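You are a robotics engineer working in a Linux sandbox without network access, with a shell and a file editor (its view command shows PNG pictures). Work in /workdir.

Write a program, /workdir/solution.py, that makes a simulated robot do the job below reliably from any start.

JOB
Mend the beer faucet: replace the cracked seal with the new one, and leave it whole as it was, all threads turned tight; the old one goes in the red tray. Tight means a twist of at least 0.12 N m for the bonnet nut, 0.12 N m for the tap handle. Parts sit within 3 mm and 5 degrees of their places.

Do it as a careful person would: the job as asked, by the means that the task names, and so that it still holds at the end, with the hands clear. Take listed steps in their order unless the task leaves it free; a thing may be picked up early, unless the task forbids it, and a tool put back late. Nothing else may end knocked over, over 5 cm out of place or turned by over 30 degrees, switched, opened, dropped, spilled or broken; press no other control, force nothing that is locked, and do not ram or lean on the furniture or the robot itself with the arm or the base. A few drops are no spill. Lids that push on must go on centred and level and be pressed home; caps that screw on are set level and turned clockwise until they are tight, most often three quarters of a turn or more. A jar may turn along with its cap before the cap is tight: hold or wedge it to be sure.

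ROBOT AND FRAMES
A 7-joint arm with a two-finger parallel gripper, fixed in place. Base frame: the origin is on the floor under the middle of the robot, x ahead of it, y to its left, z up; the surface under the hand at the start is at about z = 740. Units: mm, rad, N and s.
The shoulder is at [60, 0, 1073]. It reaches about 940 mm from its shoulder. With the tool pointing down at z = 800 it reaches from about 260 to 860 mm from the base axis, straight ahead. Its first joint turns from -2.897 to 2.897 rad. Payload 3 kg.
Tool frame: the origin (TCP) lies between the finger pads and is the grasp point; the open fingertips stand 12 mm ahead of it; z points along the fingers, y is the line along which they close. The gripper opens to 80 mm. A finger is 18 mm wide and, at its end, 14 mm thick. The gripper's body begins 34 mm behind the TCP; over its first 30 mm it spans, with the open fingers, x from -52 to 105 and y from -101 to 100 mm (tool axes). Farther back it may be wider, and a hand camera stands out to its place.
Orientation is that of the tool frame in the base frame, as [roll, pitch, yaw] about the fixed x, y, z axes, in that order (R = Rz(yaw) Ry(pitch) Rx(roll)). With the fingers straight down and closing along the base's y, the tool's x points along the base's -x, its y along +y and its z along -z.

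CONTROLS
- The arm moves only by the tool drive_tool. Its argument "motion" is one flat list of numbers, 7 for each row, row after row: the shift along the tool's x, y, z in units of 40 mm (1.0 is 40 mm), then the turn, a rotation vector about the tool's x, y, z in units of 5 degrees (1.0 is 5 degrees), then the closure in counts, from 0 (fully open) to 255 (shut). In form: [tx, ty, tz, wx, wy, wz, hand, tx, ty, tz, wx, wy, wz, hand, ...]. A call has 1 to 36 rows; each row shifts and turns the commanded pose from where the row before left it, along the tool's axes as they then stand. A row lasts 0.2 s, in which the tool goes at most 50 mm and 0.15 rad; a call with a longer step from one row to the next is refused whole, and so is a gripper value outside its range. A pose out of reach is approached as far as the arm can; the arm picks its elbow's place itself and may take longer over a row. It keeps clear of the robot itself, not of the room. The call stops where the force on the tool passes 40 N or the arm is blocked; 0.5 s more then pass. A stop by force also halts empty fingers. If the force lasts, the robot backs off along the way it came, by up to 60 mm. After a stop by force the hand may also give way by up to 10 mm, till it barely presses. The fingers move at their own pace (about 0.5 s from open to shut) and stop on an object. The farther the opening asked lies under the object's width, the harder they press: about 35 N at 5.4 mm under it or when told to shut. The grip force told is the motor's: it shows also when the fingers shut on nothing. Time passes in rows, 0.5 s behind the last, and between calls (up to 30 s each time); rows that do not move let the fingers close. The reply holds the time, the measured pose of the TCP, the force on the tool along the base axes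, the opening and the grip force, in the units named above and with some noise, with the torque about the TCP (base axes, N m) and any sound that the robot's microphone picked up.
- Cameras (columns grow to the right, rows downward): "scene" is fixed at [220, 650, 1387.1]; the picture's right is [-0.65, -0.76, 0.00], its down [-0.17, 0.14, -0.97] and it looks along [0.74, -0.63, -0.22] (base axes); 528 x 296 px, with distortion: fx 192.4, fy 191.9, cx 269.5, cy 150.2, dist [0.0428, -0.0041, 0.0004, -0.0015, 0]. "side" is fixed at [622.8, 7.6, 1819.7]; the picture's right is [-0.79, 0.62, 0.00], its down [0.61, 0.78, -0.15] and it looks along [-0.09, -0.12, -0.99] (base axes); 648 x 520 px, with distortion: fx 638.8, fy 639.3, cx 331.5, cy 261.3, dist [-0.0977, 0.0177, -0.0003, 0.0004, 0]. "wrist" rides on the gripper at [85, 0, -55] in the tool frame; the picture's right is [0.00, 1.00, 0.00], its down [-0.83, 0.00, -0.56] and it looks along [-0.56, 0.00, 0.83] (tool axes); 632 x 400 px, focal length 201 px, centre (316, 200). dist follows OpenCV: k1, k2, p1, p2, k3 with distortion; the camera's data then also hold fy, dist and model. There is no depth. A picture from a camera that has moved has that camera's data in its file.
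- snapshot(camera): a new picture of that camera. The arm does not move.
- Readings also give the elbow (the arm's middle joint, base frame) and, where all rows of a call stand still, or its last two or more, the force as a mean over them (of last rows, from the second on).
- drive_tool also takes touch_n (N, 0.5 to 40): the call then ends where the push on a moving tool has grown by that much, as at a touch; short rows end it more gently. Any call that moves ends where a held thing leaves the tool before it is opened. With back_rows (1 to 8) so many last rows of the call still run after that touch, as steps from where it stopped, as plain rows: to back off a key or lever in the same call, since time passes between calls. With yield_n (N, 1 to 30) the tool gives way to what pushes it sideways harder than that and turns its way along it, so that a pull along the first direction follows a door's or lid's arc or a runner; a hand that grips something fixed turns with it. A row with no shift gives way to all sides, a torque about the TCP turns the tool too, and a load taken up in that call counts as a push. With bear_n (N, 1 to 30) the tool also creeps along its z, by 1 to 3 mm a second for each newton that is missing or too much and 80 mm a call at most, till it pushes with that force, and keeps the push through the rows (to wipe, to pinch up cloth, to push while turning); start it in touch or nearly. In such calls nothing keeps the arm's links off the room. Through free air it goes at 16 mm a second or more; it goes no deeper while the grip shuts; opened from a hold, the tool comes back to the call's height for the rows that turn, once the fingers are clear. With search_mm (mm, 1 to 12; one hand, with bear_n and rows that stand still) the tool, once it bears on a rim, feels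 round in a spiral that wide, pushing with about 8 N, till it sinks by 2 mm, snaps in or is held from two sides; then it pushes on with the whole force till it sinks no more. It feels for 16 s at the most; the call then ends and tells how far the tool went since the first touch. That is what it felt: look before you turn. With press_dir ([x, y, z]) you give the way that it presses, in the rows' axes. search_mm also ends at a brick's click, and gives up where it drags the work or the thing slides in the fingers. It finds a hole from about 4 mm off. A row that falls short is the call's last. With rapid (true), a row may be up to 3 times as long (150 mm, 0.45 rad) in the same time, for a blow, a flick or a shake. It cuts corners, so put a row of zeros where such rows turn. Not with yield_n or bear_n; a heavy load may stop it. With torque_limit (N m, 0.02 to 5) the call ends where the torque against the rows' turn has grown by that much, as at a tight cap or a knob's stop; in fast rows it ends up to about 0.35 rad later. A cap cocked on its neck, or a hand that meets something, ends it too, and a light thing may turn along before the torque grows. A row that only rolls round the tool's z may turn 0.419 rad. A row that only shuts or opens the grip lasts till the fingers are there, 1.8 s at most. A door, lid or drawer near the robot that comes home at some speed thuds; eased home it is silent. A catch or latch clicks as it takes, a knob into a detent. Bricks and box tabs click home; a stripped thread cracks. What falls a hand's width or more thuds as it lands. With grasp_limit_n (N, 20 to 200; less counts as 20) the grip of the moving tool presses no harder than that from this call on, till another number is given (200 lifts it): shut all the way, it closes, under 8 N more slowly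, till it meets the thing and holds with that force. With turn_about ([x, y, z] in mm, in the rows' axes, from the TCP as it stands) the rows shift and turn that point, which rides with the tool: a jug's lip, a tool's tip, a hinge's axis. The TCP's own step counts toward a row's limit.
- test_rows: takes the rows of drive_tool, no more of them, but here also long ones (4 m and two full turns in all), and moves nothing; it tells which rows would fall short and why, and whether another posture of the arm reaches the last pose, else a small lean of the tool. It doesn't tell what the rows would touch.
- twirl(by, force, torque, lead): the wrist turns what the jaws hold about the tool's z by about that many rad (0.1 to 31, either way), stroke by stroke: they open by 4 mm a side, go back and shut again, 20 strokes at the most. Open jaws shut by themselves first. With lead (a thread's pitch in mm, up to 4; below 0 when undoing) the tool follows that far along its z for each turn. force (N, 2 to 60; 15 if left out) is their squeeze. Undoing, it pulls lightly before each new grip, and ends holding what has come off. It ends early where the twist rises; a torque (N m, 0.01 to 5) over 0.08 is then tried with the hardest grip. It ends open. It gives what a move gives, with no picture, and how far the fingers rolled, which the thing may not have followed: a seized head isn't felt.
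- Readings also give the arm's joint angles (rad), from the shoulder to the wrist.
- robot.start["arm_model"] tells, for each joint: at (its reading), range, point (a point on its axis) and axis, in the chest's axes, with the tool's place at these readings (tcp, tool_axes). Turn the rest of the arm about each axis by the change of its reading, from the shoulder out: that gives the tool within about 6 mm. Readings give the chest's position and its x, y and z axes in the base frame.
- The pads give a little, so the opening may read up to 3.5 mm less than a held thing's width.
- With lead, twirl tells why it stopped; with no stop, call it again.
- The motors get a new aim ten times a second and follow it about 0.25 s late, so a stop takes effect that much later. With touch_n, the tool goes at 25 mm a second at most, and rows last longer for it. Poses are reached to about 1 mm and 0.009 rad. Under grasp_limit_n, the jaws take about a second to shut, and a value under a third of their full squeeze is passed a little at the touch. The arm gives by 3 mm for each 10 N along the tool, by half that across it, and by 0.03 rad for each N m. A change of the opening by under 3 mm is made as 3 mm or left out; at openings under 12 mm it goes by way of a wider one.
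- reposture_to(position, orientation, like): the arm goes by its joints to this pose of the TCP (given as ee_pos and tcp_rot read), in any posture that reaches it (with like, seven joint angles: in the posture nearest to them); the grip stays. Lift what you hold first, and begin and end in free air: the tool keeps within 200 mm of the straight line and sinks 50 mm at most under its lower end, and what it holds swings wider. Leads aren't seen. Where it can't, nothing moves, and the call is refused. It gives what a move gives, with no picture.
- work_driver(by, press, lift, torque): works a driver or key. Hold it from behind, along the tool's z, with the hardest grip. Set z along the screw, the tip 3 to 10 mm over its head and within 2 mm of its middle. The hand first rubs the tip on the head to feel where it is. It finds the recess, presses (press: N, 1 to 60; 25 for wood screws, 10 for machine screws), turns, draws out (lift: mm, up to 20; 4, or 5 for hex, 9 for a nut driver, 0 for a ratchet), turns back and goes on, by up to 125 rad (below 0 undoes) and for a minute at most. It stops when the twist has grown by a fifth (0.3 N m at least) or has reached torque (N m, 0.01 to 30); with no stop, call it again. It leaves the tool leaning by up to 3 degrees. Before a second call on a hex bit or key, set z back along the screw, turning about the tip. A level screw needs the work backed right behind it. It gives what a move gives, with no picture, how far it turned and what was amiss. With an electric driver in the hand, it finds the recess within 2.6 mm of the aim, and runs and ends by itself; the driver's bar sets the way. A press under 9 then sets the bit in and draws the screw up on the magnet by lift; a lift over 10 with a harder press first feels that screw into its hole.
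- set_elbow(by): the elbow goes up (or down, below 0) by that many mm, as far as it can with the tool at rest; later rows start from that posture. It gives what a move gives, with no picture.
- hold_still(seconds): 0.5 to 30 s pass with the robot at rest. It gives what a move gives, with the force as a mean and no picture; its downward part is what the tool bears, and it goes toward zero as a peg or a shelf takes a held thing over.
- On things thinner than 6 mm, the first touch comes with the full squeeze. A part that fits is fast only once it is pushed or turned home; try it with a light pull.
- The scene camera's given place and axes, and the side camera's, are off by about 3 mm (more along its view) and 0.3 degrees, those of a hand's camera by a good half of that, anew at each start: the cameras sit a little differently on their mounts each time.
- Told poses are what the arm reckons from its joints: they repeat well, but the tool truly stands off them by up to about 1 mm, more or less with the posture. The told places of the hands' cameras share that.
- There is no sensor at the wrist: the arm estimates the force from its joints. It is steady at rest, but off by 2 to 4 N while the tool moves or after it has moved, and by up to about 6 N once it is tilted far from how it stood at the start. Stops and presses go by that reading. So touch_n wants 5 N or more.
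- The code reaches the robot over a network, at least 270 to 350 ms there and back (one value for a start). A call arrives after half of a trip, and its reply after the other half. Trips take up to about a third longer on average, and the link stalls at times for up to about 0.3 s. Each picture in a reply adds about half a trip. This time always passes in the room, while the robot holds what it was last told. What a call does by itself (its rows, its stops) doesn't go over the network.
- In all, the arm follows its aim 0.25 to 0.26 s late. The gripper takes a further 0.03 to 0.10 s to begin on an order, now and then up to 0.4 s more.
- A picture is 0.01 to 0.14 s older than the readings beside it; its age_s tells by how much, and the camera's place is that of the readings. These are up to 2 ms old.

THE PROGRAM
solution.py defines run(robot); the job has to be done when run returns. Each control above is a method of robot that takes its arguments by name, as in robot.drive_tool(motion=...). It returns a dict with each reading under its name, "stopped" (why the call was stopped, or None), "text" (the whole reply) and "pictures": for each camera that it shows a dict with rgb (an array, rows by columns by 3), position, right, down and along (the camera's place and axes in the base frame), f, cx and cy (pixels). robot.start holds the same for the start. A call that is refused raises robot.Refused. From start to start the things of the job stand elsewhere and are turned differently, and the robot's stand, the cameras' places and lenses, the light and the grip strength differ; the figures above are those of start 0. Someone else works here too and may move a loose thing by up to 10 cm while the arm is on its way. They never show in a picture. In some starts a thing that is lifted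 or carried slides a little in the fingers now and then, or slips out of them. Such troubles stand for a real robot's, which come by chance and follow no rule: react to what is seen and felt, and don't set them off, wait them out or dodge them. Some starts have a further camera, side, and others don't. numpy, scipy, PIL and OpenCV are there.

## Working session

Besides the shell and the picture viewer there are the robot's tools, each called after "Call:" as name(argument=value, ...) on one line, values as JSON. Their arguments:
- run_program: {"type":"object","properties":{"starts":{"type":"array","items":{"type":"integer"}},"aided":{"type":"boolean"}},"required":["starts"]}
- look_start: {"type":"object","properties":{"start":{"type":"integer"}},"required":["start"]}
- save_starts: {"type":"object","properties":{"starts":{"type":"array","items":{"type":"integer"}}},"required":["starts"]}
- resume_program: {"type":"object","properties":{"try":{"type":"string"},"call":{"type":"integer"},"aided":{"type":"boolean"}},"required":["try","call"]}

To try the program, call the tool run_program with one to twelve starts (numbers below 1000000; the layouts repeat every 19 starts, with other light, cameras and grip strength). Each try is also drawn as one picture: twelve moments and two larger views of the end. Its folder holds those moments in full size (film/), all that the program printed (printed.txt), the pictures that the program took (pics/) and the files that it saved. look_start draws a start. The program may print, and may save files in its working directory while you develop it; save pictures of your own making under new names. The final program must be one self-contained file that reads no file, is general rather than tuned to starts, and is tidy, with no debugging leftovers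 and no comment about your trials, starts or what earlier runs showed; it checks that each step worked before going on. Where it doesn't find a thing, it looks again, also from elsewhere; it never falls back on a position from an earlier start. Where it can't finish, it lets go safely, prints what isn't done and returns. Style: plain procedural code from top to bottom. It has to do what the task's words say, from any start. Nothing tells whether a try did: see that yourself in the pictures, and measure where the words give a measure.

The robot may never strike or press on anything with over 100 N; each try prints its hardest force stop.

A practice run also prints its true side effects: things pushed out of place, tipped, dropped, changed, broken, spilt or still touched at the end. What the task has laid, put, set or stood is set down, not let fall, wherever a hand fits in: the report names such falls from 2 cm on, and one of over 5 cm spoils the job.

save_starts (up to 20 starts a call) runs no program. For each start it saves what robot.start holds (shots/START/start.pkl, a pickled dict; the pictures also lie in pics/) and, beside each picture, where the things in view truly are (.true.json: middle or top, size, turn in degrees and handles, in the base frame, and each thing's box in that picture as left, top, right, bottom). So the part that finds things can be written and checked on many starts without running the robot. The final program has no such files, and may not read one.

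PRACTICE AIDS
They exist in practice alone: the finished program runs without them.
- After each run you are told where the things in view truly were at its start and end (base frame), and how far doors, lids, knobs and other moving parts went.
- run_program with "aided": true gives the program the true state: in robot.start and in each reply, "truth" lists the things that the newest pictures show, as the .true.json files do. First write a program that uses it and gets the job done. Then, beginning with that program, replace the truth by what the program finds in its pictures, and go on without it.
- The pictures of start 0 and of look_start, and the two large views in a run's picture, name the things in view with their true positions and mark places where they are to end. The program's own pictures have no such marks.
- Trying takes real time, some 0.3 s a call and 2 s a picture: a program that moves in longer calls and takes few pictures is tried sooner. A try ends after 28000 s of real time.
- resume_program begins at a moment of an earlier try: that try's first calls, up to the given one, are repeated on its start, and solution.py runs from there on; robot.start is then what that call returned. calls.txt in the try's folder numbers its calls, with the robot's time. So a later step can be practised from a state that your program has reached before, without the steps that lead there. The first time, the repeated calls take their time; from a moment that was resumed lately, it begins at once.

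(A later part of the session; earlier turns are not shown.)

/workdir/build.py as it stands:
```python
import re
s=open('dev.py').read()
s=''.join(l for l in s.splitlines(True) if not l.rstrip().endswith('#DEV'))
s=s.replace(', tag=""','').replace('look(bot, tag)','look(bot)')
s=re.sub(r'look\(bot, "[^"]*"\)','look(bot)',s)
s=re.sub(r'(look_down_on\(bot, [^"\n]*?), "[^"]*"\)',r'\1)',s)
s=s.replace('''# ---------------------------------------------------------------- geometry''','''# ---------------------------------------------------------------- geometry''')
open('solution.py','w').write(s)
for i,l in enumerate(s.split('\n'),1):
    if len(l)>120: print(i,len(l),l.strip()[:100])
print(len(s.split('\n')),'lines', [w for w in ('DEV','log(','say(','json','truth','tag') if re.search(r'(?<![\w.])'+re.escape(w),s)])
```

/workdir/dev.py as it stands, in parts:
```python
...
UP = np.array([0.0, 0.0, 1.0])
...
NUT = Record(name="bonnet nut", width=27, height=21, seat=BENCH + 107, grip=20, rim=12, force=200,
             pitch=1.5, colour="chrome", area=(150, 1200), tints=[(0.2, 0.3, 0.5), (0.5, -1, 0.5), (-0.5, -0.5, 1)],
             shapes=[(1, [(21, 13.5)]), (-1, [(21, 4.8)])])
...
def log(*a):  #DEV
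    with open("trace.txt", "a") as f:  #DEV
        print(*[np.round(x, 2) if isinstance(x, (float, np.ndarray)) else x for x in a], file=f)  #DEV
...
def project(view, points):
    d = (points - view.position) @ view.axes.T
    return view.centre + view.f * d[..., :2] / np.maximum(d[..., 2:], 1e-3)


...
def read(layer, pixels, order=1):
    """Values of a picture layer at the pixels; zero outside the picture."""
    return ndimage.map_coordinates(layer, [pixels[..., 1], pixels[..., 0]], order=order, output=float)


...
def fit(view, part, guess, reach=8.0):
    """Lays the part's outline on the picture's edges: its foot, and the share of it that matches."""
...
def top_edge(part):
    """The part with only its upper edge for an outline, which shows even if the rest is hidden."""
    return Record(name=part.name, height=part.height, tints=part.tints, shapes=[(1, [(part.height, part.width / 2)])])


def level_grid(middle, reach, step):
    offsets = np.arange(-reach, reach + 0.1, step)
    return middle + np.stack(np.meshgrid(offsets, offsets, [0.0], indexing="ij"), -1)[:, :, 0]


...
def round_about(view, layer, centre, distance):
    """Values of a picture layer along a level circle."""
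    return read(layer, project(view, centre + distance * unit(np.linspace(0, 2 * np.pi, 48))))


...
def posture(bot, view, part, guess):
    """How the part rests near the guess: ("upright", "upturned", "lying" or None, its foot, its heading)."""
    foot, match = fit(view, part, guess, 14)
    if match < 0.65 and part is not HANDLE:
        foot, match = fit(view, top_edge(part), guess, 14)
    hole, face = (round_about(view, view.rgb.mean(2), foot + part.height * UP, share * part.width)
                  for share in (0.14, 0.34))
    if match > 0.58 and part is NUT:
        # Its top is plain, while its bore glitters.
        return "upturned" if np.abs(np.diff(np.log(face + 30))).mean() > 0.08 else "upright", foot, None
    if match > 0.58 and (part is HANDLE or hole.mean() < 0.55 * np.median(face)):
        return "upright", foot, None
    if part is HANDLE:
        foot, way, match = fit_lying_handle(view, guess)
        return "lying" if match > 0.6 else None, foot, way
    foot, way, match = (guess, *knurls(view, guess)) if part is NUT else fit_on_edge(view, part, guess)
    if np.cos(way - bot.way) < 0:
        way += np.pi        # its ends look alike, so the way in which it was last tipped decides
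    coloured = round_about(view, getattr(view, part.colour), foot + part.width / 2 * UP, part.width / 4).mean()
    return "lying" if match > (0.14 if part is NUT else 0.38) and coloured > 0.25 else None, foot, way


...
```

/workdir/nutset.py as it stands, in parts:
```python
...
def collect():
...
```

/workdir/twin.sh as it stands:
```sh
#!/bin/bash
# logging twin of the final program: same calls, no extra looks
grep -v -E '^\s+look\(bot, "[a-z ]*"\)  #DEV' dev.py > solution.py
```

Call:
run_program(starts=[500,501,502,503,504,505,506,507,508,509,510,511], aided=true)

```text
start 500: the program ran to its end; ended at 860 s after 506 calls; force stops 0; side effects: none; picture: runs/056_start500/film.png
truly, at the start (base frame, mm): new seal middle [114.0, 636.0, 744.0], turned -68.0 degrees; bonnet nut middle [315.0, 682.0, 857.0], turned -45.0 degrees; tap handle middle [315.0, 682.0, 923.0], turned -45.0 degrees; faucet scrap top [445.0, 495.0, 744.0], turned -45.0 degrees
truly, at the end (base frame, mm): new seal middle [316.0, 684.0, 859.0], turned -107.0 degrees; bonnet nut middle [316.0, 684.0, 858.0], turned -128.0 degrees; tap handle middle [316.0, 684.0, 924.0], turned 178.0 degrees; cracked seal middle [440.0, 500.0, 748.0], turned 3.0 degrees; faucet scrap top [446.0, 495.0, 744.0], turned -45.0 degrees; beer faucet middle [333.0, 666.0, 819.0], turned -46.0 degrees; faucet leaflet middle [464.0, 835.0, 873.0], turned -45.0 degrees; bar mat middle [152.0, 803.0, 743.0], turned -45.0 degrees; red tray middle [446.0, 495.0, 752.0], turned -45.0 degrees; table football ball middle [586.0, 508.0, 761.0], turned -109.0 degrees; odds dish middle [586.0, 508.0, 749.0], turned -19.0 degrees
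STOP 566.0 stopped in row 10: it sank and bears again, or is held from two sides; the commanded pose is now the measured one
The faucet is mended.

start 501: the program ran to its end; ended at 890 s after 517 calls; force stops 0; side effects: none; picture: runs/056_start501/film.png
truly, at the start (base frame, mm): new seal middle [132.0, 800.0, 750.0], turned -111.0 degrees; bonnet nut middle [244.0, 682.0, 857.0], turned -45.0 degrees; tap handle middle [244.0, 682.0, 923.0], turned -45.0 degrees; faucet scrap top [375.0, 495.0, 744.0], turned -45.0 degrees
truly, at the end (base frame, mm): new seal middle [244.0, 684.0, 859.0], turned -124.0 degrees; bonnet nut middle [244.0, 683.0, 858.0], turned -164.0 degrees; tap handle middle [244.0, 683.0, 924.0], turned 171.0 degrees; cracked seal middle [378.0, 501.0, 748.0], turned -34.0 degrees; faucet scrap top [375.0, 495.0, 744.0], turned -45.0 degrees; beer faucet middle [262.0, 666.0, 819.0], turned -46.0 degrees; faucet leaflet middle [372.0, 838.0, 873.0], turned -42.0 degrees; bar mat middle [50.0, 789.0, 743.0], turned -31.0 degrees; red tray middle [375.0, 495.0, 752.0], turned -45.0 degrees; table football ball middle [541.0, 613.0, 761.0], turned -143.0 degrees; odds dish middle [541.0, 613.0, 749.0], turned -53.0 degrees
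STOP 799.6 stopped in row 10: it sank and bears again, or is held from two sides; the commanded pose is now the measured one
The faucet is mended.

start 502: the program ran to its end; ended at 944 s after 544 calls; force stops 0; side effects: none; picture: runs/056_start502/film.png
truly, at the start (base frame, mm): new seal middle [390.0, 279.0, 744.0], turned 152.0 degrees; bonnet nut middle [505.0, 260.0, 857.0], turned -90.0 degrees; tap handle middle [505.0, 260.0, 923.0], turned -90.0 degrees; faucet scrap top [465.0, 35.0, 744.0], turned -90.0 degrees
truly, at the end (base frame, mm): new seal middle [505.0, 261.0, 859.0], turned 134.0 degrees; bonnet nut middle [505.0, 260.0, 858.0], turned -151.0 degrees; tap handle middle [505.0, 260.0, 924.0], turned -161.0 degrees; cracked seal middle [473.0, 36.0, 748.0], turned -45.0 degrees; faucet scrap top [465.0, 35.0, 744.0], turned -90.0 degrees; beer faucet middle [505.0, 235.0, 819.0], turned -90.0 degrees; faucet leaflet middle [700.0, 326.0, 873.0], turned -90.0 degrees; bar mat middle [475.0, 460.0, 743.0], turned -90.0 degrees; red tray middle [465.0, 35.0, 752.0], turned -90.0 degrees; table football ball middle [580.0, -35.0, 761.0], turned 168.0 degrees; odds dish middle [580.0, -35.0, 749.0], turned -102.0 degrees
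The bonnet nut has fallen over; standing it up.
The faucet is mended.

start 503: the program ran to its end; ended at 886 s after 510 calls; force stops 0; side effects: none; picture: runs/056_start503/film.png
truly, at the start (base frame, mm): new seal middle [187.0, 685.0, 750.0], turned -144.0 degrees; bonnet nut middle [350.0, 647.0, 857.0], turned -45.0 degrees; tap handle middle [350.0, 647.0, 923.0], turned -45.0 degrees; faucet scrap top [481.0, 460.0, 744.0], turned -45.0 degrees
truly, at the end (base frame, mm): new seal middle [350.0, 647.0, 859.0], turned -114.0 degrees; bonnet nut middle [350.0, 648.0, 858.0], turned -156.0 degrees; tap handle middle [350.0, 648.0, 924.0], turned -168.0 degrees; cracked seal middle [482.0, 464.0, 748.0], turned 4.0 degrees; faucet scrap top [481.0, 460.0, 744.0], turned -45.0 degrees; beer faucet middle [367.0, 630.0, 819.0], turned -45.0 degrees; faucet leaflet middle [499.0, 790.0, 873.0], turned -45.0 degrees; red tray middle [481.0, 460.0, 752.0], turned -45.0 degrees; bar mat middle [143.0, 753.0, 743.0], turned -17.0 degrees; table football ball middle [637.0, 461.0, 761.0], turned -140.0 degrees
no match at hover new seal
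STOP 501.3 stopped in row 10: it sank and bears again, or is held from two sides; the commanded pose is now the measured one
STOP 590.8 stopped in row 10: it sank and bears again, or is held from two sides; the commanded pose is now the measured one
The faucet is mended.

start 504: the program ran to its end; ended at 836 s after 509 calls; force stops 0; side effects: none; picture: runs/056_start504/film.png
truly, at the start (base frame, mm): new seal middle [-9.0, 809.0, 750.0], turned -24.0 degrees; bonnet nut middle [173.0, 682.0, 857.0], turned -45.0 degrees; tap handle middle [173.0, 682.0, 923.0], turned -45.0 degrees; faucet scrap top [304.0, 495.0, 744.0], turned -45.0 degrees
truly, at the end (base frame, mm): new seal middle [173.0, 683.0, 859.0], turned -35.0 degrees; bonnet nut middle [173.0, 684.0, 858.0], turned 153.0 degrees; tap handle middle [173.0, 684.0, 924.0], turned 163.0 degrees; cracked seal middle [307.0, 501.0, 748.0], turned -3.0 degrees; faucet scrap top [304.0, 495.0, 744.0], turned -45.0 degrees; beer faucet middle [191.0, 666.0, 819.0], turned -46.0 degrees; faucet leaflet middle [281.0, 839.0, 873.0], turned -44.0 degrees; red tray middle [304.0, 495.0, 752.0], turned -45.0 degrees; bar mat middle [-30.0, 797.0, 743.0], turned -61.0 degrees; table football ball middle [459.0, 560.0, 761.0], turned -119.0 degrees; odds dish middle [459.0, 560.0, 749.0], turned -29.0 degrees
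no match at hover new seal
STOP 474.6 stopped in row 10: it sank and bears again, or is held from two sides; the commanded pose is now the measured one
STOP 751.3 stopped in row 10: it sank and bears again, or is held from two sides; the commanded pose is now the measured one
The faucet is mended.

start 505: the program ran to its end; ended at 881 s after 510 calls; force stops 1, the hardest at 40 N; side effects: none; picture: runs/056_start505/film.png
truly, at the start (base frame, mm): new seal middle [409.0, 295.0, 744.0], turned -54.0 degrees; bonnet nut middle [505.0, 310.0, 857.0], turned -90.0 degrees; tap handle middle [505.0, 310.0, 923.0], turned -90.0 degrees; faucet scrap top [465.0, 85.0, 744.0], turned -90.0 degrees; red tray middle [465.0, 85.0, 752.0], turned -90.0 degrees
truly, at the end (base frame, mm): new seal middle [506.0, 311.0, 859.0], turned -71.0 degrees; bonnet nut middle [506.0, 311.0, 858.0], turned 144.0 degrees; tap handle middle [506.0, 311.0, 924.0], turned 170.0 degrees; cracked seal middle [465.0, 85.0, 748.0], turned -61.0 degrees; faucet scrap top [465.0, 85.0, 744.0], turned -90.0 degrees; beer faucet middle [506.0, 286.0, 819.0], turned -90.0 degrees; faucet leaflet middle [702.0, 328.0, 873.0], turned -90.0 degrees; bar mat middle [475.0, 510.0, 743.0], turned -90.0 degrees; red tray middle [465.0, 85.0, 752.0], turned -90.0 degrees; table football ball middle [544.0, -24.0, 761.0], turned 175.0 degrees
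STOP 451.9 stopped in row 15: the force on the tool passed its limit at 40 N (the readings are from after the stop); the commanded pose is now the measured one
STOP 780.6 stopped in row 10: it sank and bears again, or is held from two sides; the commanded pose is now the measured one
The faucet is mended.

start 506: the program ran to its end; ended at 924 s after 527 calls; force stops 0; side effects: none; picture: runs/056_start506/film.png
truly, at the start (base frame, mm): new seal middle [375.0, 218.0, 744.0], turned -152.0 degrees; bonnet nut middle [505.0, 310.0, 857.0], turned -90.0 degrees; tap handle middle [505.0, 310.0, 923.0], turned -90.0 degrees; faucet scrap top [465.0, 85.0, 744.0], turned -90.0 degrees
truly, at the end (base frame, mm): new seal middle [506.0, 311.0, 859.0], turned 172.0 degrees; bonnet nut middle [507.0, 311.0, 858.0], turned 67.0 degrees; tap handle middle [507.0, 311.0, 924.0], turned -177.0 degrees; cracked seal middle [467.0, 85.0, 748.0], turned -54.0 degrees; faucet scrap top [465.0, 85.0, 744.0], turned -90.0 degrees; beer faucet middle [506.0, 286.0, 819.0], turned -91.0 degrees; faucet leaflet middle [719.0, 311.0, 873.0], turned -89.0 degrees; bar mat middle [475.0, 510.0, 743.0], turned -90.0 degrees; red tray middle [465.0, 85.0, 752.0], turned -90.0 degrees; table football ball middle [587.0, -18.0, 761.0], turned 178.0 degrees
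The faucet is mended.

start 507: the program ran to its end; ended at 853 s after 502 calls; force stops 0; side effects: none; picture: runs/056_start507/film.png
truly, at the start (base frame, mm): new seal middle [472.0, 338.0, 744.0], turned 0.0 degrees; bonnet nut middle [605.0, 260.0, 857.0], turned -90.0 degrees; tap handle middle [605.0, 260.0, 923.0], turned -90.0 degrees; faucet scrap top [565.0, 35.0, 744.0], turned -90.0 degrees
truly, at the end (base frame, mm): new seal middle [607.0, 261.0, 859.0], turned -52.0 degrees; bonnet nut middle [606.0, 261.0, 858.0], turned 148.0 degrees; tap handle middle [606.0, 261.0, 924.0], turned 152.0 degrees; cracked seal middle [572.0, 38.0, 748.0], turned -52.0 degrees; faucet scrap top [565.0, 35.0, 744.0], turned -90.0 degrees; beer faucet middle [606.0, 236.0, 819.0], turned -91.0 degrees; faucet leaflet middle [799.0, 340.0, 873.0], turned -90.0 degrees; bar mat middle [575.0, 460.0, 743.0], turned -90.0 degrees; red tray middle [565.0, 35.0, 752.0], turned -90.0 degrees; table football ball middle [675.0, -36.0, 761.0], turned 168.0 degrees; odds dish middle [675.0, -36.0, 749.0], turned -102.0 degrees
STOP 565.1 stopped in row 10: it sank and bears again, or is held from two sides; the commanded pose is now the measured one
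The faucet is mended.

start 508: the program ran to its end; ended at 871 s after 514 calls; force stops 0; side effects: none; picture: runs/056_start508/film.png
truly, at the start (base frame, mm): new seal middle [190.0, 659.0, 744.0], turned 115.0 degrees; bonnet nut middle [315.0, 682.0, 857.0], turned -45.0 degrees; tap handle middle [315.0, 682.0, 923.0], turned -45.0 degrees; faucet scrap top [445.0, 495.0, 744.0], turned -45.0 degrees
truly, at the end (base frame, mm): new seal middle [315.0, 684.0, 859.0], turned 137.0 degrees; bonnet nut middle [315.0, 684.0, 857.0], turned -165.0 degrees; tap handle middle [315.0, 684.0, 924.0], turned -178.0 degrees; cracked seal middle [449.0, 500.0, 748.0], turned -4.0 degrees; faucet scrap top [445.0, 495.0, 744.0], turned -45.0 degrees; beer faucet middle [332.0, 666.0, 819.0], turned -46.0 degrees; faucet leaflet middle [455.0, 836.0, 873.0], turned -47.0 degrees; bar mat middle [152.0, 803.0, 743.0], turned -45.0 degrees; red tray middle [445.0, 495.0, 752.0], turned -45.0 degrees; table football ball middle [585.0, 513.0, 761.0], turned -137.0 degrees; odds dish middle [585.0, 513.0, 749.0], turned -47.0 degrees
STOP 576.5 stopped in row 10: it sank and bears again, or is held from two sides; the commanded pose is now the measured one
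The faucet is mended.

start 509: the program ran to its end; ended at 883 s after 529 calls; force stops 0; side effects: none; picture: runs/056_start509/film.png
truly, at the start (base frame, mm): new seal middle [368.0, 252.0, 744.0], turned 159.0 degrees; bonnet nut middle [555.0, 360.0, 857.0], turned -90.0 degrees; tap handle middle [555.0, 360.0, 923.0], turned -90.0 degrees; faucet scrap top [515.0, 135.0, 744.0], turned -90.0 degrees; beer faucet middle [555.0, 335.0, 819.0], turned -90.0 degrees
truly, at the end (base frame, mm): new seal middle [557.0, 361.0, 859.0], turned 120.0 degrees; bonnet nut middle [556.0, 361.0, 858.0], turned 139.0 degrees; tap handle middle [556.0, 361.0, 924.0], turned 145.0 degrees; cracked seal middle [517.0, 137.0, 748.0], turned -55.0 degrees; faucet scrap top [515.0, 135.0, 744.0], turned -90.0 degrees; beer faucet middle [556.0, 336.0, 819.0], turned -91.0 degrees; faucet leaflet middle [755.0, 388.0, 873.0], turned -88.0 degrees; bar mat middle [525.0, 560.0, 743.0], turned -90.0 degrees; red tray middle [515.0, 135.0, 752.0], turned -90.0 degrees; table football ball middle [629.0, 26.0, 761.0], turned 177.0 degrees
The faucet is mended.

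start 510: the program ran to its end; ended at 873 s after 502 calls; force stops 0; side effects: none; picture: runs/056_start510/film.png
truly, at the start (base frame, mm): new seal middle [522.0, 660.0, 750.0], turned 102.0 degrees; bonnet nut middle [605.0, 410.0, 857.0], turned -90.0 degrees; tap handle middle [605.0, 410.0, 923.0], turned -90.0 degrees; faucet scrap top [565.0, 185.0, 744.0], turned -90.0 degrees; red tray middle [565.0, 185.0, 752.0], turned -90.0 degrees
truly, at the end (base frame, mm): new seal middle [605.0, 411.0, 859.0], turned 87.0 degrees; bonnet nut middle [605.0, 410.0, 858.0], turned 124.0 degrees; tap handle middle [605.0, 410.0, 924.0], turned 115.0 degrees; cracked seal middle [570.0, 187.0, 748.0], turned -64.0 degrees; faucet scrap top [565.0, 185.0, 744.0], turned -90.0 degrees; beer faucet middle [605.0, 385.0, 819.0], turned -90.0 degrees; faucet leaflet middle [793.0, 451.0, 873.0], turned -90.0 degrees; red tray middle [565.0, 185.0, 752.0], turned -90.0 degrees; bar mat middle [504.0, 645.0, 743.0], turned -84.0 degrees; table football ball middle [723.0, 160.0, 761.0], turned -162.0 degrees; odds dish middle [723.0, 160.0, 749.0], turned -72.0 degrees
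STOP 480.2 stopped in row 10: it sank and bears again, or is held from two sides; the commanded pose is now the measured one
no match at hover bonnet nut
The faucet is mended.

start 511: the program ran to its end; ended at 890 s after 519 calls; force stops 0; side effects: none; picture: runs/056_start511/film.png
truly, at the start (base frame, mm): new seal middle [38.0, 649.0, 750.0], turned 151.0 degrees; bonnet nut middle [279.0, 647.0, 857.0], turned -45.0 degrees; tap handle middle [279.0, 647.0, 923.0], turned -45.0 degrees; faucet scrap top [410.0, 460.0, 744.0], turned -45.0 degrees
truly, at the end (base frame, mm): new seal middle [280.0, 649.0, 859.0], turned 106.0 degrees; bonnet nut middle [279.0, 649.0, 858.0], turned 179.0 degrees; tap handle middle [279.0, 649.0, 924.0], turned 176.0 degrees; cracked seal middle [411.0, 463.0, 748.0], turned -15.0 degrees; faucet scrap top [410.0, 460.0, 744.0], turned -45.0 degrees; beer faucet middle [297.0, 631.0, 819.0], turned -45.0 degrees; faucet leaflet middle [404.0, 802.0, 873.0], turned -44.0 degrees; red tray middle [410.0, 460.0, 752.0], turned -45.0 degrees; bar mat middle [45.0, 747.0, 743.0], turned -42.0 degrees; table football ball middle [564.0, 539.0, 761.0], turned -154.0 degrees; odds dish middle [564.0, 539.0, 749.0], turned -64.0 degrees
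The faucet is mended.
```

```bash
cd /workdir && python3 summ.py 'runs/056_*' | cut -c1-220; grep -B9 -A12 "## STOP 451.9" runs/056_start505/trace.txt | grep -v "fit " | cut -c1-190
```

```text
500 r0.19 t0.5 t0.0 t0.0 L-0.1 Ss-0.0 t-0.2 Sn23.6 srch srch Sn-0.3 T0.1 t0.1 Sh0.3 T0.1 t0.5 | stem 0.64 MOVED new seal 237 @28stem tilt 0 MOVED bonnet nut 196 @36stem tilt 0 MOVED tap handle 173 @46handle tilt 0
501 r0.05 t0.4 t-0.1 t0.1 L0.0 Ss-0.4 t-0.2 Sn-0.3 T0.2 t0.0 Sh8.7 srch srch Sh0.6 T0.2 t0.7 | stem 0.71 MOVED new seal 195 @28stem tilt 0 MOVED bonnet nut 204 @37stem tilt 0 MOVED tap handle 168 @47handle tilt 0
502 r0.32 t0.8 t0.3 t0.0 L0.4 Ss0.7 t0.4 Sn-0.6 T0.7 t0.2 Sh-0.4 T1.0 t0.7 | stem 0.79 MOVED new seal 164 @28stem tilt 0 MOVED bonnet nut 289 @39stem tilt 0 MOVED tap handle 202 @49handle tilt 0
503 r0.24 t1.9 t1.4 t1.4 [no match at hover new seal] L1.6 Ss38.3 srch srch Ss1.1 t1.5 Sn23.9 srch srch Sn-0.2 T0.1 t1.7 Sh0.7 T0.1 t2.0 | stem 0.76 MOVED new seal 84 @27hover tilt 0 MOVED new seal 252 @31stem tilt 0 MOV
504 r0.09 t1.4 t1.1 t1.1 [no match at hover new seal] L1.0 Ss40.0 srch srch Ss-0.5 t1.1 Sn0.1 T0.1 t0.9 Sh8.9 srch srch Sh0.4 T0.2 t1.6 | stem 0.71 MOVED new seal 93 @27hover tilt 0 MOVED new seal 300 @31stem tilt 0 MOVE
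505 r0.61 t1.6 t1.4 t1.2 [STOP 451.9  15: the force on the tool pa] L0.9 Ss1.1 t1.1 Sn-0.0 T0.4 t1.3 Sh7.7 srch srch Sh-0.5 T0.5 t1.8 | stem 0.79 MOVED new seal 151 @28stem tilt 0 MOVED bonnet nut 155 @36stem tilt 0 MOVE
506 r0.24 t0.4 t0.0 t0.3 L0.3 Ss0.0 t0.1 Sn0.5 T-0.8 t0.2 Sh-0.2 T0.5 t0.4 | stem 0.71 MOVED new seal 197 @28stem tilt 0 MOVED bonnet nut 193 @37stem tilt 0 MOVED tap handle 183 @47handle tilt 0
507 r0.33 t1.0 t0.5 t0.4 L0.6 Ss0.5 t0.5 Sn23.8 srch srch Sn0.1 T0.1 t0.5 Sh0.2 T0.2 t1.0 | stem 0.93 MOVED new seal 193 @28stem tilt 0 MOVED bonnet nut 141 @36stem tilt 0 MOVED tap handle 203 @46handle tilt 0
508 r0.41 t0.8 t0.2 t0.2 L0.2 Ss0.2 t0.4 Sn23.5 srch srch Sn-0.2 T-0.0 t0.3 Sh0.4 T0.2 t1.0 | stem 0.75 MOVED new seal 172 @28stem tilt 0 MOVED bonnet nut 208 @37stem tilt 0 MOVED tap handle 197 @47handle tilt 0
509 r0.2 t0.6 t0.2 t0.3 L0.3 Ss0.6 t0.0 Sn0.3 T0.2 t0.2 Sh0.1 T0.4 t0.5 | stem 0.71 MOVED new seal 245 @28stem tilt 0 MOVED bonnet nut 180 @36stem tilt 0 MOVED tap handle 173 @46handle tilt 0
510 r0.02 t-0.2 t-0.7 t-0.7 L-1.1 Ss32.4 srch srch Ss-2.7 t-0.7 [no match at hover bonnet nut] Sn-0.6 T0.1 t-0.8 Sh0.7 T0.2 t0.0 | stem 0.89 MOVED new seal 285 @28stem tilt 0 MOVED bonnet nut 83 @35hover tilt 0 MOVED bon
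511 r0.34 t0.5 t0.1 t-0.1 L-0.2 Ss-1.2 t0.1 Sn25.2 Sn0.8 T0.3 t-0.3 Sh0.2 T0.1 t0.7 | stem 0.72 MOVED new seal 265 @28stem tilt 0 MOVED bonnet nut 218 @36stem tilt 0 MOVED tap handle 170 @46handle tilt 0
  posture upright [409.14 296.56 740.  ] None
    t443.1 p[409.0, 296.3, 765.2] r[3.138, -0.004, -2.831] F[-0.5, -0.9, 1.0] Tz0.02 w24.0 q7 0.712 
    t444.1 p[408.9, 297.1, 765.4] r[-3.138, 0.007, -2.841] F[2.1, -1.2, -0.5] Tz0.03 w24.0 q7 0.74 
    t445.1 p[408.6, 296.9, 764.2] r[-3.138, 0.007, -2.839] F[1.8, -1.7, 0.1] Tz0.0 w24.0 q7 0.742 
    t446.1 p[409.1, 296.0, 765.5] r[-3.138, 0.007, -2.839] F[1.5, -2.1, 0.5] Tz0.04 w24.0 q7 0.738 
    t447.2 p[409.0, 296.1, 765.4] r[-3.138, 0.007, -2.839] F[1.3, -2.1, 0.6] Tz0.06 w24.0 q7 0.738 
    t448.2 p[409.6, 297.0, 764.9] r[-3.138, 0.007, -2.839] F[-0.1, -2.9, 1.8] Tz0.07 w24.0 q7 0.74 
    t451.9 p[409.5, 296.5, 752.9] r[-3.139, 0.006, -2.84] F[0.9, -1.1, 1.4] Tz-0.06 w24.0 q7 0.754 stopped in row 15: the force on the tool passed its limit at 40 N (the readings are from af
## STOP 451.9 stopped in row 15: the force on the tool passed its limit at 40 N (the readings are from after the stop); the commanded pose is now the measured one
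## level new seal 0.9 0
    t453.0 p[409.5, 296.7, 754.0] r[3.138, -0.002, -2.839] F[-0.3, -2.1, 0.4] Tz0.02 w24.0 q7 0.737 
    t454.7 p[409.5, 296.5, 754.1] r[3.14, 0.0, -2.839] F[-0.1, -2.3, 0.1] Tz-0.01 w17.8 q7 0.74 
    t456.1 p[409.6, 296.8, 778.9] r[3.14, 0.0, -2.839] F[-0.3, -3.5, 0.3] Tz0.02 w17.8 q7 0.7 
    t459.0 p[409.3, 296.5, 926.0] r[-3.142, -0.002, -2.839] F[0.2, -4.9, -1.7] Tz-0.1 w17.8 q7 0.382 
    t461.4 p[506.7, 311.8, 926.1] r[-3.14, 0.004, -3.14] F[-1.1, -2.8, 2.3] Tz-0.08 w17.8 q7 0.703 
    t462.7 p[506.7, 311.7, 920.7] r[-3.14, 0.004, -3.138] F[-0.9, -2.5, 2.9] Tz-0.13 w17.8 q7 0.709 
    t463.7 p[506.0, 311.0, 920.0] r[3.137, -0.002, -3.139] F[-0.6, -2.7, 1.6] Tz-0.04 w17.8 q7 0.696 
    t471.8 p[505.7, 311.3, 869.3] r[3.137, -0.002, -3.138] F[-1.5, -2.0, 2.3] Tz0.12 w17.8 q7 0.75 stopped in row 36: the force on the tool changed by as much as was asked; the commanded pos
## slide new seal 1.1 True
    t473.1 p[505.7, 311.3, 869.3] r[3.137, -0.002, -3.138] F[-1.6, -2.0, 2.3] Tz0.11 w35.8 q7 0.75 
    t474.5 p[505.0, 311.3, 916.2] r[3.137, 0.0, -3.139] F[0.5, -3.1, -0.5] Tz-0.03 w80.0 q7 0.702 
```

```bash
cd /workdir && grep -E -B6 -A3 "posture (lying|upturned)" runs/056_start502/trace.txt | cut -c1-200; grep -E "LOOK.*(set|spot|tipped)" runs/056_start502/trace.txt | cut -c1-200; for s in 503 504 510; do echo == $s; grep -B9 -A6 "no match at hover" runs/056_start$s/trace.txt | grep -E "LOOK|posture|blob" | cut -c1-200; done
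```

```text
  blob bonnet nut [409.05 201.14 752.6 ] 681.65 0.95
  heading -0.5 0.12 0 17.0
    t524.8 p[385.4, 200.6, 988.5] r[-3.135, 0.114, -3.121] F[-0.9, 0.5, -1.1] Tz0.04 w52.1 q7 0.169 
    t533.5 p[406.3, 201.3, 793.9] r[-3.141, 0.126, -3.114] F[-1.0, 0.8, -2.1] Tz0.14 w49.0 q7 1.443 
  LOOK 35 hover new seal [505.0, 260.0, 859.0] 0; bonnet nut [408.0, 201.0, 750.0] 0; tap handle [505.0, 409.0, 787.0] 0; cracked seal [473.0, 36.0, 748.0] 0;
  fit bonnet nut [407.33 200.46 740.  ] off [-1.72 -0.68] match 0.86
  posture upturned [407.33 200.46 740.  ] None
    t537.0 p[384.5, 200.6, 989.1] r[3.141, 0.124, -3.117] F[0.4, 1.8, -2.4] Tz-0.22 w49.0 q7 0.183 
  swing -75.2 1.6 -0.77
  heading -0.4 0.0 0 19.2
  LOOK 13 spot new seal [390.0, 279.0, 744.0] 0; bonnet nut [505.0, 260.0, 857.0] 0; tap handle [526.0, 429.0, 974.0] 0;
  LOOK 17 spot new seal [390.0, 279.0, 744.0] 0; bonnet nut [435.0, 219.0, 926.0] 0; tap handle [505.0, 409.0, 787.0] 0;
  LOOK 36 spot new seal [505.0, 260.0, 859.0] 0; bonnet nut [428.0, 537.0, 929.0] 0; tap handle [505.0, 409.0, 787.0] 0;
== 503
  posture None [201.52 694.96 746.  ] 6.16
  LOOK 28 high new seal [155.0, 763.0, 750.0] 0; bonnet nut [133.0, 736.0, 756.0] 0; tap handle [296.0, 569.0, 781.0] 0;
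  blob new seal [154.44 764.82 744.8 ] 409.93 1.0
  LOOK 29 high new seal [155.0, 763.0, 750.0] 0; bonnet nut [133.0, 736.0, 756.0] 0; tap handle [296.0, 569.0, 781.0] 0;
  blob new seal [155.79 762.64 744.8 ] 408.83 1.0
== 504
  posture None [-27.69 828.78 746.  ] 0.68
  LOOK 28 high new seal [-93.0, 769.0, 750.0] 0; bonnet nut [173.0, 541.0, 750.0] 0; tap handle [66.0, 664.0, 781.0] 0;
  blob new seal [-95.5  770.46 744.8 ] 392.25 1.0
  LOOK 29 high new seal [-93.0, 769.0, 750.0] 0; bonnet nut [173.0, 541.0, 750.0] 0; tap handle [66.0, 664.0, 781.0] 0;
  blob new seal [-94.4  770.94 744.8 ] 388.33 1.0
== 510
  LOOK 35 hover new seal [606.0, 411.0, 859.0] 0; bonnet nut [438.0, 314.0, 750.0] 0; tap handle [512.0, 421.0, 781.0] 0; cracked seal [570.0, 187.0, 748.0] 0;
  posture None [517.68 285.83 740.  ] 1.33
  LOOK 36 high new seal [606.0, 411.0, 859.0] 0; bonnet nut [438.0, 314.0, 750.0] 0; tap handle [512.0, 421.0, 781.0] 0; cracked seal [570.0, 187.0, 748.0] 0;
  blob bonnet nut [591.9   15.88 752.6 ] 265.78 0.55
  blob bonnet nut [437.78 314.75 752.6 ] 732.05 1.0
  blob bonnet nut [672.76  15.9  752.6 ] 630.5 0.5
  blob bonnet nut [887.47  13.32 752.6 ] 276.36 0.54
```

```bash
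cd /workdir && cat nutset.py; cat > ev19.py <<'E'
from nutset import *
R=[];ims=[]
for r,n,tilt,v,g,c,h in collect():
    if 20<tilt<160: continue
    foot,match=fit(v,NUT,g,14)
    if match<0.65: foot,match=fit(v,top_edge(NUT),g,14)
    face=round_about(v,v.rgb.mean(2),foot+21*UP,0.34*27)
    P=level_grid(foot+21*UP,18,0.4); px=project(v,P)
    im=np.stack([read(v.rgb[...,k],px) for k in (2,1,0)],-1).astype(np.uint8)
    R.append((np.abs(np.diff(np.log(face+30))).mean(),tilt>90,r,n,match,im,v,foot))
R.sort(key=lambda x:-x[0])
import pickle; pickle.dump([(x[0],x[1],x[2],x[3],x[4],x[5]) for x in R],open('nutc.pkl','wb'))
for x in R[:36]: print(round(x[0],3),x[1],x[2],x[3],round(x[4],2))
print(len(R),sum(x[1] for x in R))
ims=[x[5] for x in R[:36]]
cv2.imwrite('v/a.png',np.vstack([np.hstack(ims[i:i+12]) for i in range(0,36,12)]))
E
time python3 ev19.py
```

```text
# collects hover views of the nut: (run, n, tilt, view, guess, centre)
import glob, os, pickle, sys
import numpy as np, data, dev
from dev import *
dev.log=lambda *a:None
def collect():
    out=[]
    for r in sorted(glob.glob('runs/0[2-9]*')):
        if not os.path.exists(r+'/log.jsonl') or r<'runs/023': continue
        L=data.load(r); seen=set()
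        for e in L:
            if e['tag']!='hover' or 'bonnet nut' not in e['t'] or 'file' not in e: continue
            t=e['t']['bonnet nut']; c=np.array(t['centre'])
            z=740 if c[2]-(10.5 if t['tilt']<20 or t['tilt']>160 else 13.5)<743 else 746
            g=at(e['p']+HOVER*e['R'][:,2],z)
            if c[2]>800 or abs(e['p'][2]-740-21-HOVER)>16 or apart(g,c)>25: continue
            key=tuple(np.round(e['p']/8))
            if key in seen: continue
            seen.add(key)
            bot=Record(R=e['R'],lens=np.array(e['lens']),width=e['w'],held=None,bench_colour=None)
            v=describe(bot,data.pic(e))
            out.append((r[5:],e['n'],t['tilt'],v,g,c,heading(e['R'])))
    return out
if __name__=='__main__':
    ring=lambda tints,r=13.2: Record(name='n',height=21,tints=tints,shapes=[(1,[(21,r)])])
    chroma=[(0.5,-1,0.5),(-0.5,-0.5,1)]
    for r,n,tilt,v,g,c,h in collect():
        f0,m0=fit(v,NUT,g,14); f1,m1=fit(v,ring(NUT.tints),g,14); f2,m2=fit(v,ring(chroma,13.5),g,14)
        way,k=knurls(v,g)
        side=Record(name='n',width=27,height=21,tints=chroma,shapes=[(1,[(0,13.5),(21,13.5)])])
        f3,m3=fit(v,on_its_side(side,way),g,14)
        print(f"{r:14s}{n:3d} tilt {tilt:3d} up {m0:.2f} ring {m1:.2f} chroma {m2:.2f} err {apart(f2,c):4.1f} knurl {k:.2f} rel {np.degrees(wrap(2*(way-h))/2):4.0f} side {m3:.2f} err {apart(f3,c):4.1f}")
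0.49 True 032_start228 111 0.77
0.46 True 032_start228 48 0.85
0.447 True 032_start228 19 0.73
0.443 True 032_start228 91 0.79
0.43 True 032_start228 23 0.82
0.428 True 032_start228 60 0.8
0.425 True 032_start228 83 0.82
0.425 True 032_start228 44 0.7
0.423 True 032_start228 11 0.72
0.421 True 032_start228 15 0.84
0.418 True 032_start228 56 0.78
0.416 True 032_start228 52 0.73
0.382 True 032_start228 40 0.75
0.381 True 042_start245 46 0.74
0.284 True 026_start245 83 0.8
0.24 True 033_start237 21 0.69
0.238 True 033_start237 25 0.79
0.134 True 026_start245 56 0.79
0.086 False 056_start502 35 0.9
0.074 False 043_start305 39 0.98
0.065 False 056_start504 38 0.91
0.059 False 047_start402 35 0.98
0.055 False 056_start507 35 0.92
0.054 False 043_start310 39 0.7
0.052 False 047_start401 35 0.77
0.051 False 033_start237 49 0.85
0.051 False 042_start229 39 0.88
0.051 False 043_start306 42 0.92
0.05 False 033_start237 35 0.76
0.049 False 033_start237 42 0.84
0.048 False 043_start304 39 0.99
0.047 False 027_start237 36 0.74
0.047 False 045_start316 35 0.98
0.045 False 047_start411 35 0.98
0.044 False 043_start301 39 0.94
0.042 False 056_start506 35 0.87
112 18
real	0m12.798s
user	0m11.751s
sys	0m0.969s
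```

View /workdir/v/a.png

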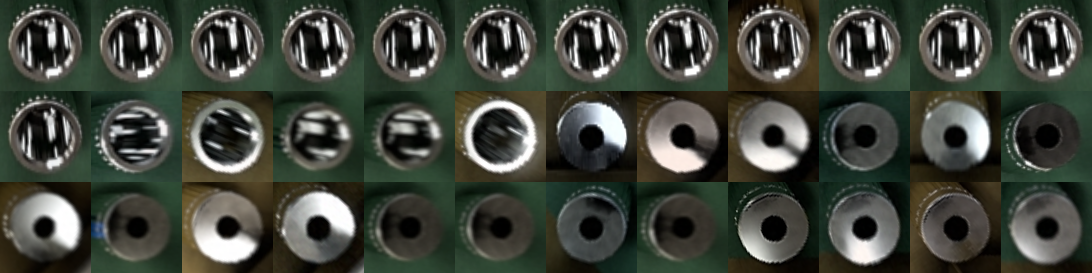

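```bash
cd /workdir && python3 - <<'E'
import re
s=open('ev19.py').read()
s=s[:s.index('R.sort')]+'''
def stats(v,foot):
    g=v.rgb.mean(2); T=foot+21*UP
    face=round_about(v,g,T,9.2); hole=round_about(v,g,T,3.3); mid=round_about(v,g,T,7.5)
    d=lambda x:np.abs(np.diff(np.log(x+30)))
    d2=lambda x:np.abs(np.diff(np.log(x+30),2))
    return d(face).mean(),np.median(d(face)),d2(face).mean(),d(mid).mean(),d(hole).mean(),d(face).mean()+d(hole).mean(),np.abs(np.log(face+30)-np.log(mid+30)).mean(),d(face).mean()+d(round_about(v,g,T,0.1*27)).mean()
S=np.array([stats(x[6],x[7]) for x in R]); up=np.array([x[1] for x in R])
for k in range(S.shape[1]): print(k,np.round(np.sort(S[~up,k])[-4:],3),np.round(np.sort(S[up,k])[:4],3))
'''
exec(s)
E
```

```text
0 [0.059 0.065 0.074 0.087] [0.136 0.237 0.24  0.284]
1 [0.038 0.039 0.046 0.056] [0.107 0.158 0.169 0.173]
2 [0.055 0.06  0.066 0.078] [0.169 0.261 0.305 0.382]
3 [0.057 0.058 0.075 0.079] [0.15  0.246 0.247 0.264]
4 [0.064 0.065 0.07  0.077] [0.076 0.083 0.099 0.103]
5 [0.092 0.098 0.107 0.117] [0.212 0.336 0.343 0.367]
6 [0.087 0.088 0.096 0.105] [0.218 0.358 0.48  0.482]
7 [0.079 0.083 0.086 0.101] [0.199 0.335 0.339 0.35 ]
```

```bash
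cd /workdir && sed -i 's/np.abs(np.diff(np.log(face + 30))).mean() > 0.08/np.abs(np.diff(np.log(face + 30), 2)).mean() > 0.12/' dev.py && python3 build.py && python3 - <<'E'
import ast,re
s=open('solution.py').read(); t=ast.parse(s)
names=[n.name for n in t.body if isinstance(n,(ast.FunctionDef,ast.ClassDef))]
for n in t.body:
    if isinstance(n,ast.Assign):
        for x in ast.walk(n.targets[0]):
            if isinstance(x,ast.Name): names.append(x.id)
print('unused',[n for n in names if len(re.findall(r'\b'+n+r'\b',s))<2])
for f in ast.walk(t):
    if isinstance(f,ast.FunctionDef):
        st={x.id for x in ast.walk(f) if isinstance(x,ast.Name) and isinstance(x.ctx,ast.Store)}|{a.arg for a in f.args.args}
        ld={x.id for x in ast.walk(f) if isinstance(x,ast.Name) and isinstance(x.ctx,ast.Load)}
        if st-ld-{'_'}: print(f.name,st-ld-{'_'})
print(re.findall(r'\n\n\n\n+',s), 'open(' in s)
E
python3 -m pyflakes solution.py 2>&1 | head; sed -n 60,80p solution.py; grep -n "def look" -B2 -A6 solution.py | head -40
```

```text
1189 lines []
unused ['run']
[] True
python3.13: No module named pyflakes
    [(2.4, 540, 1250, 2.0, 0), (3.0, 560, 1550, 3.0, 1.0), (3.0, 250, 1850, 3.0, 2.2), (1.0, 250, 1850, 1.0, 2.2)],
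]


class Trouble(Exception):
    """A step did not work out."""


# ---------------------------------------------------------------- geometry

def wrap(angle, middle=0.0):
    return (angle - middle + np.pi) % (2 * np.pi) - np.pi + middle


def unit(angle):
    return np.stack([np.cos(angle), np.sin(angle), 0.0 * angle], -1)


def at(p, z):
    return np.array([p[0], p[1], z], float)

238-# ---------------------------------------------------------------- vision
239-
240:def look(bot):
241-    """A wrist picture with the camera's place corrected, and masks of the colours in it."""
242-    return describe(bot, bot.robot.snapshot(camera="wrist")["pictures"]["wrist"])
243-
244-
245-def describe(bot, picture):
246-    view = Record(rgb=picture["rgb"].astype(np.float32), f=picture["f"],
--
740-# ---------------------------------------------------------------- loose parts
741-
742:def look_down_on(bot, place):
743-    z = OVER_LEAFLET if behind_faucet(bot, place) else carry_height(bot.held) if bot.held else HIGH
744-    transit(bot, polar(bearing(place), np.clip(radius(place) + (30 if bot.held else 0), 360, 750), z),
745-            facing(bearing(place)))
746-    view = look(bot)
747-    update_ground(bot, view)
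748-    return view
```

```bash
cd /workdir && cp solution.py cand_v7.py && cp dev.py dev_v7.py && rm -f trace.txt log.jsonl && ./twin.sh
```

```text
(no output)
```

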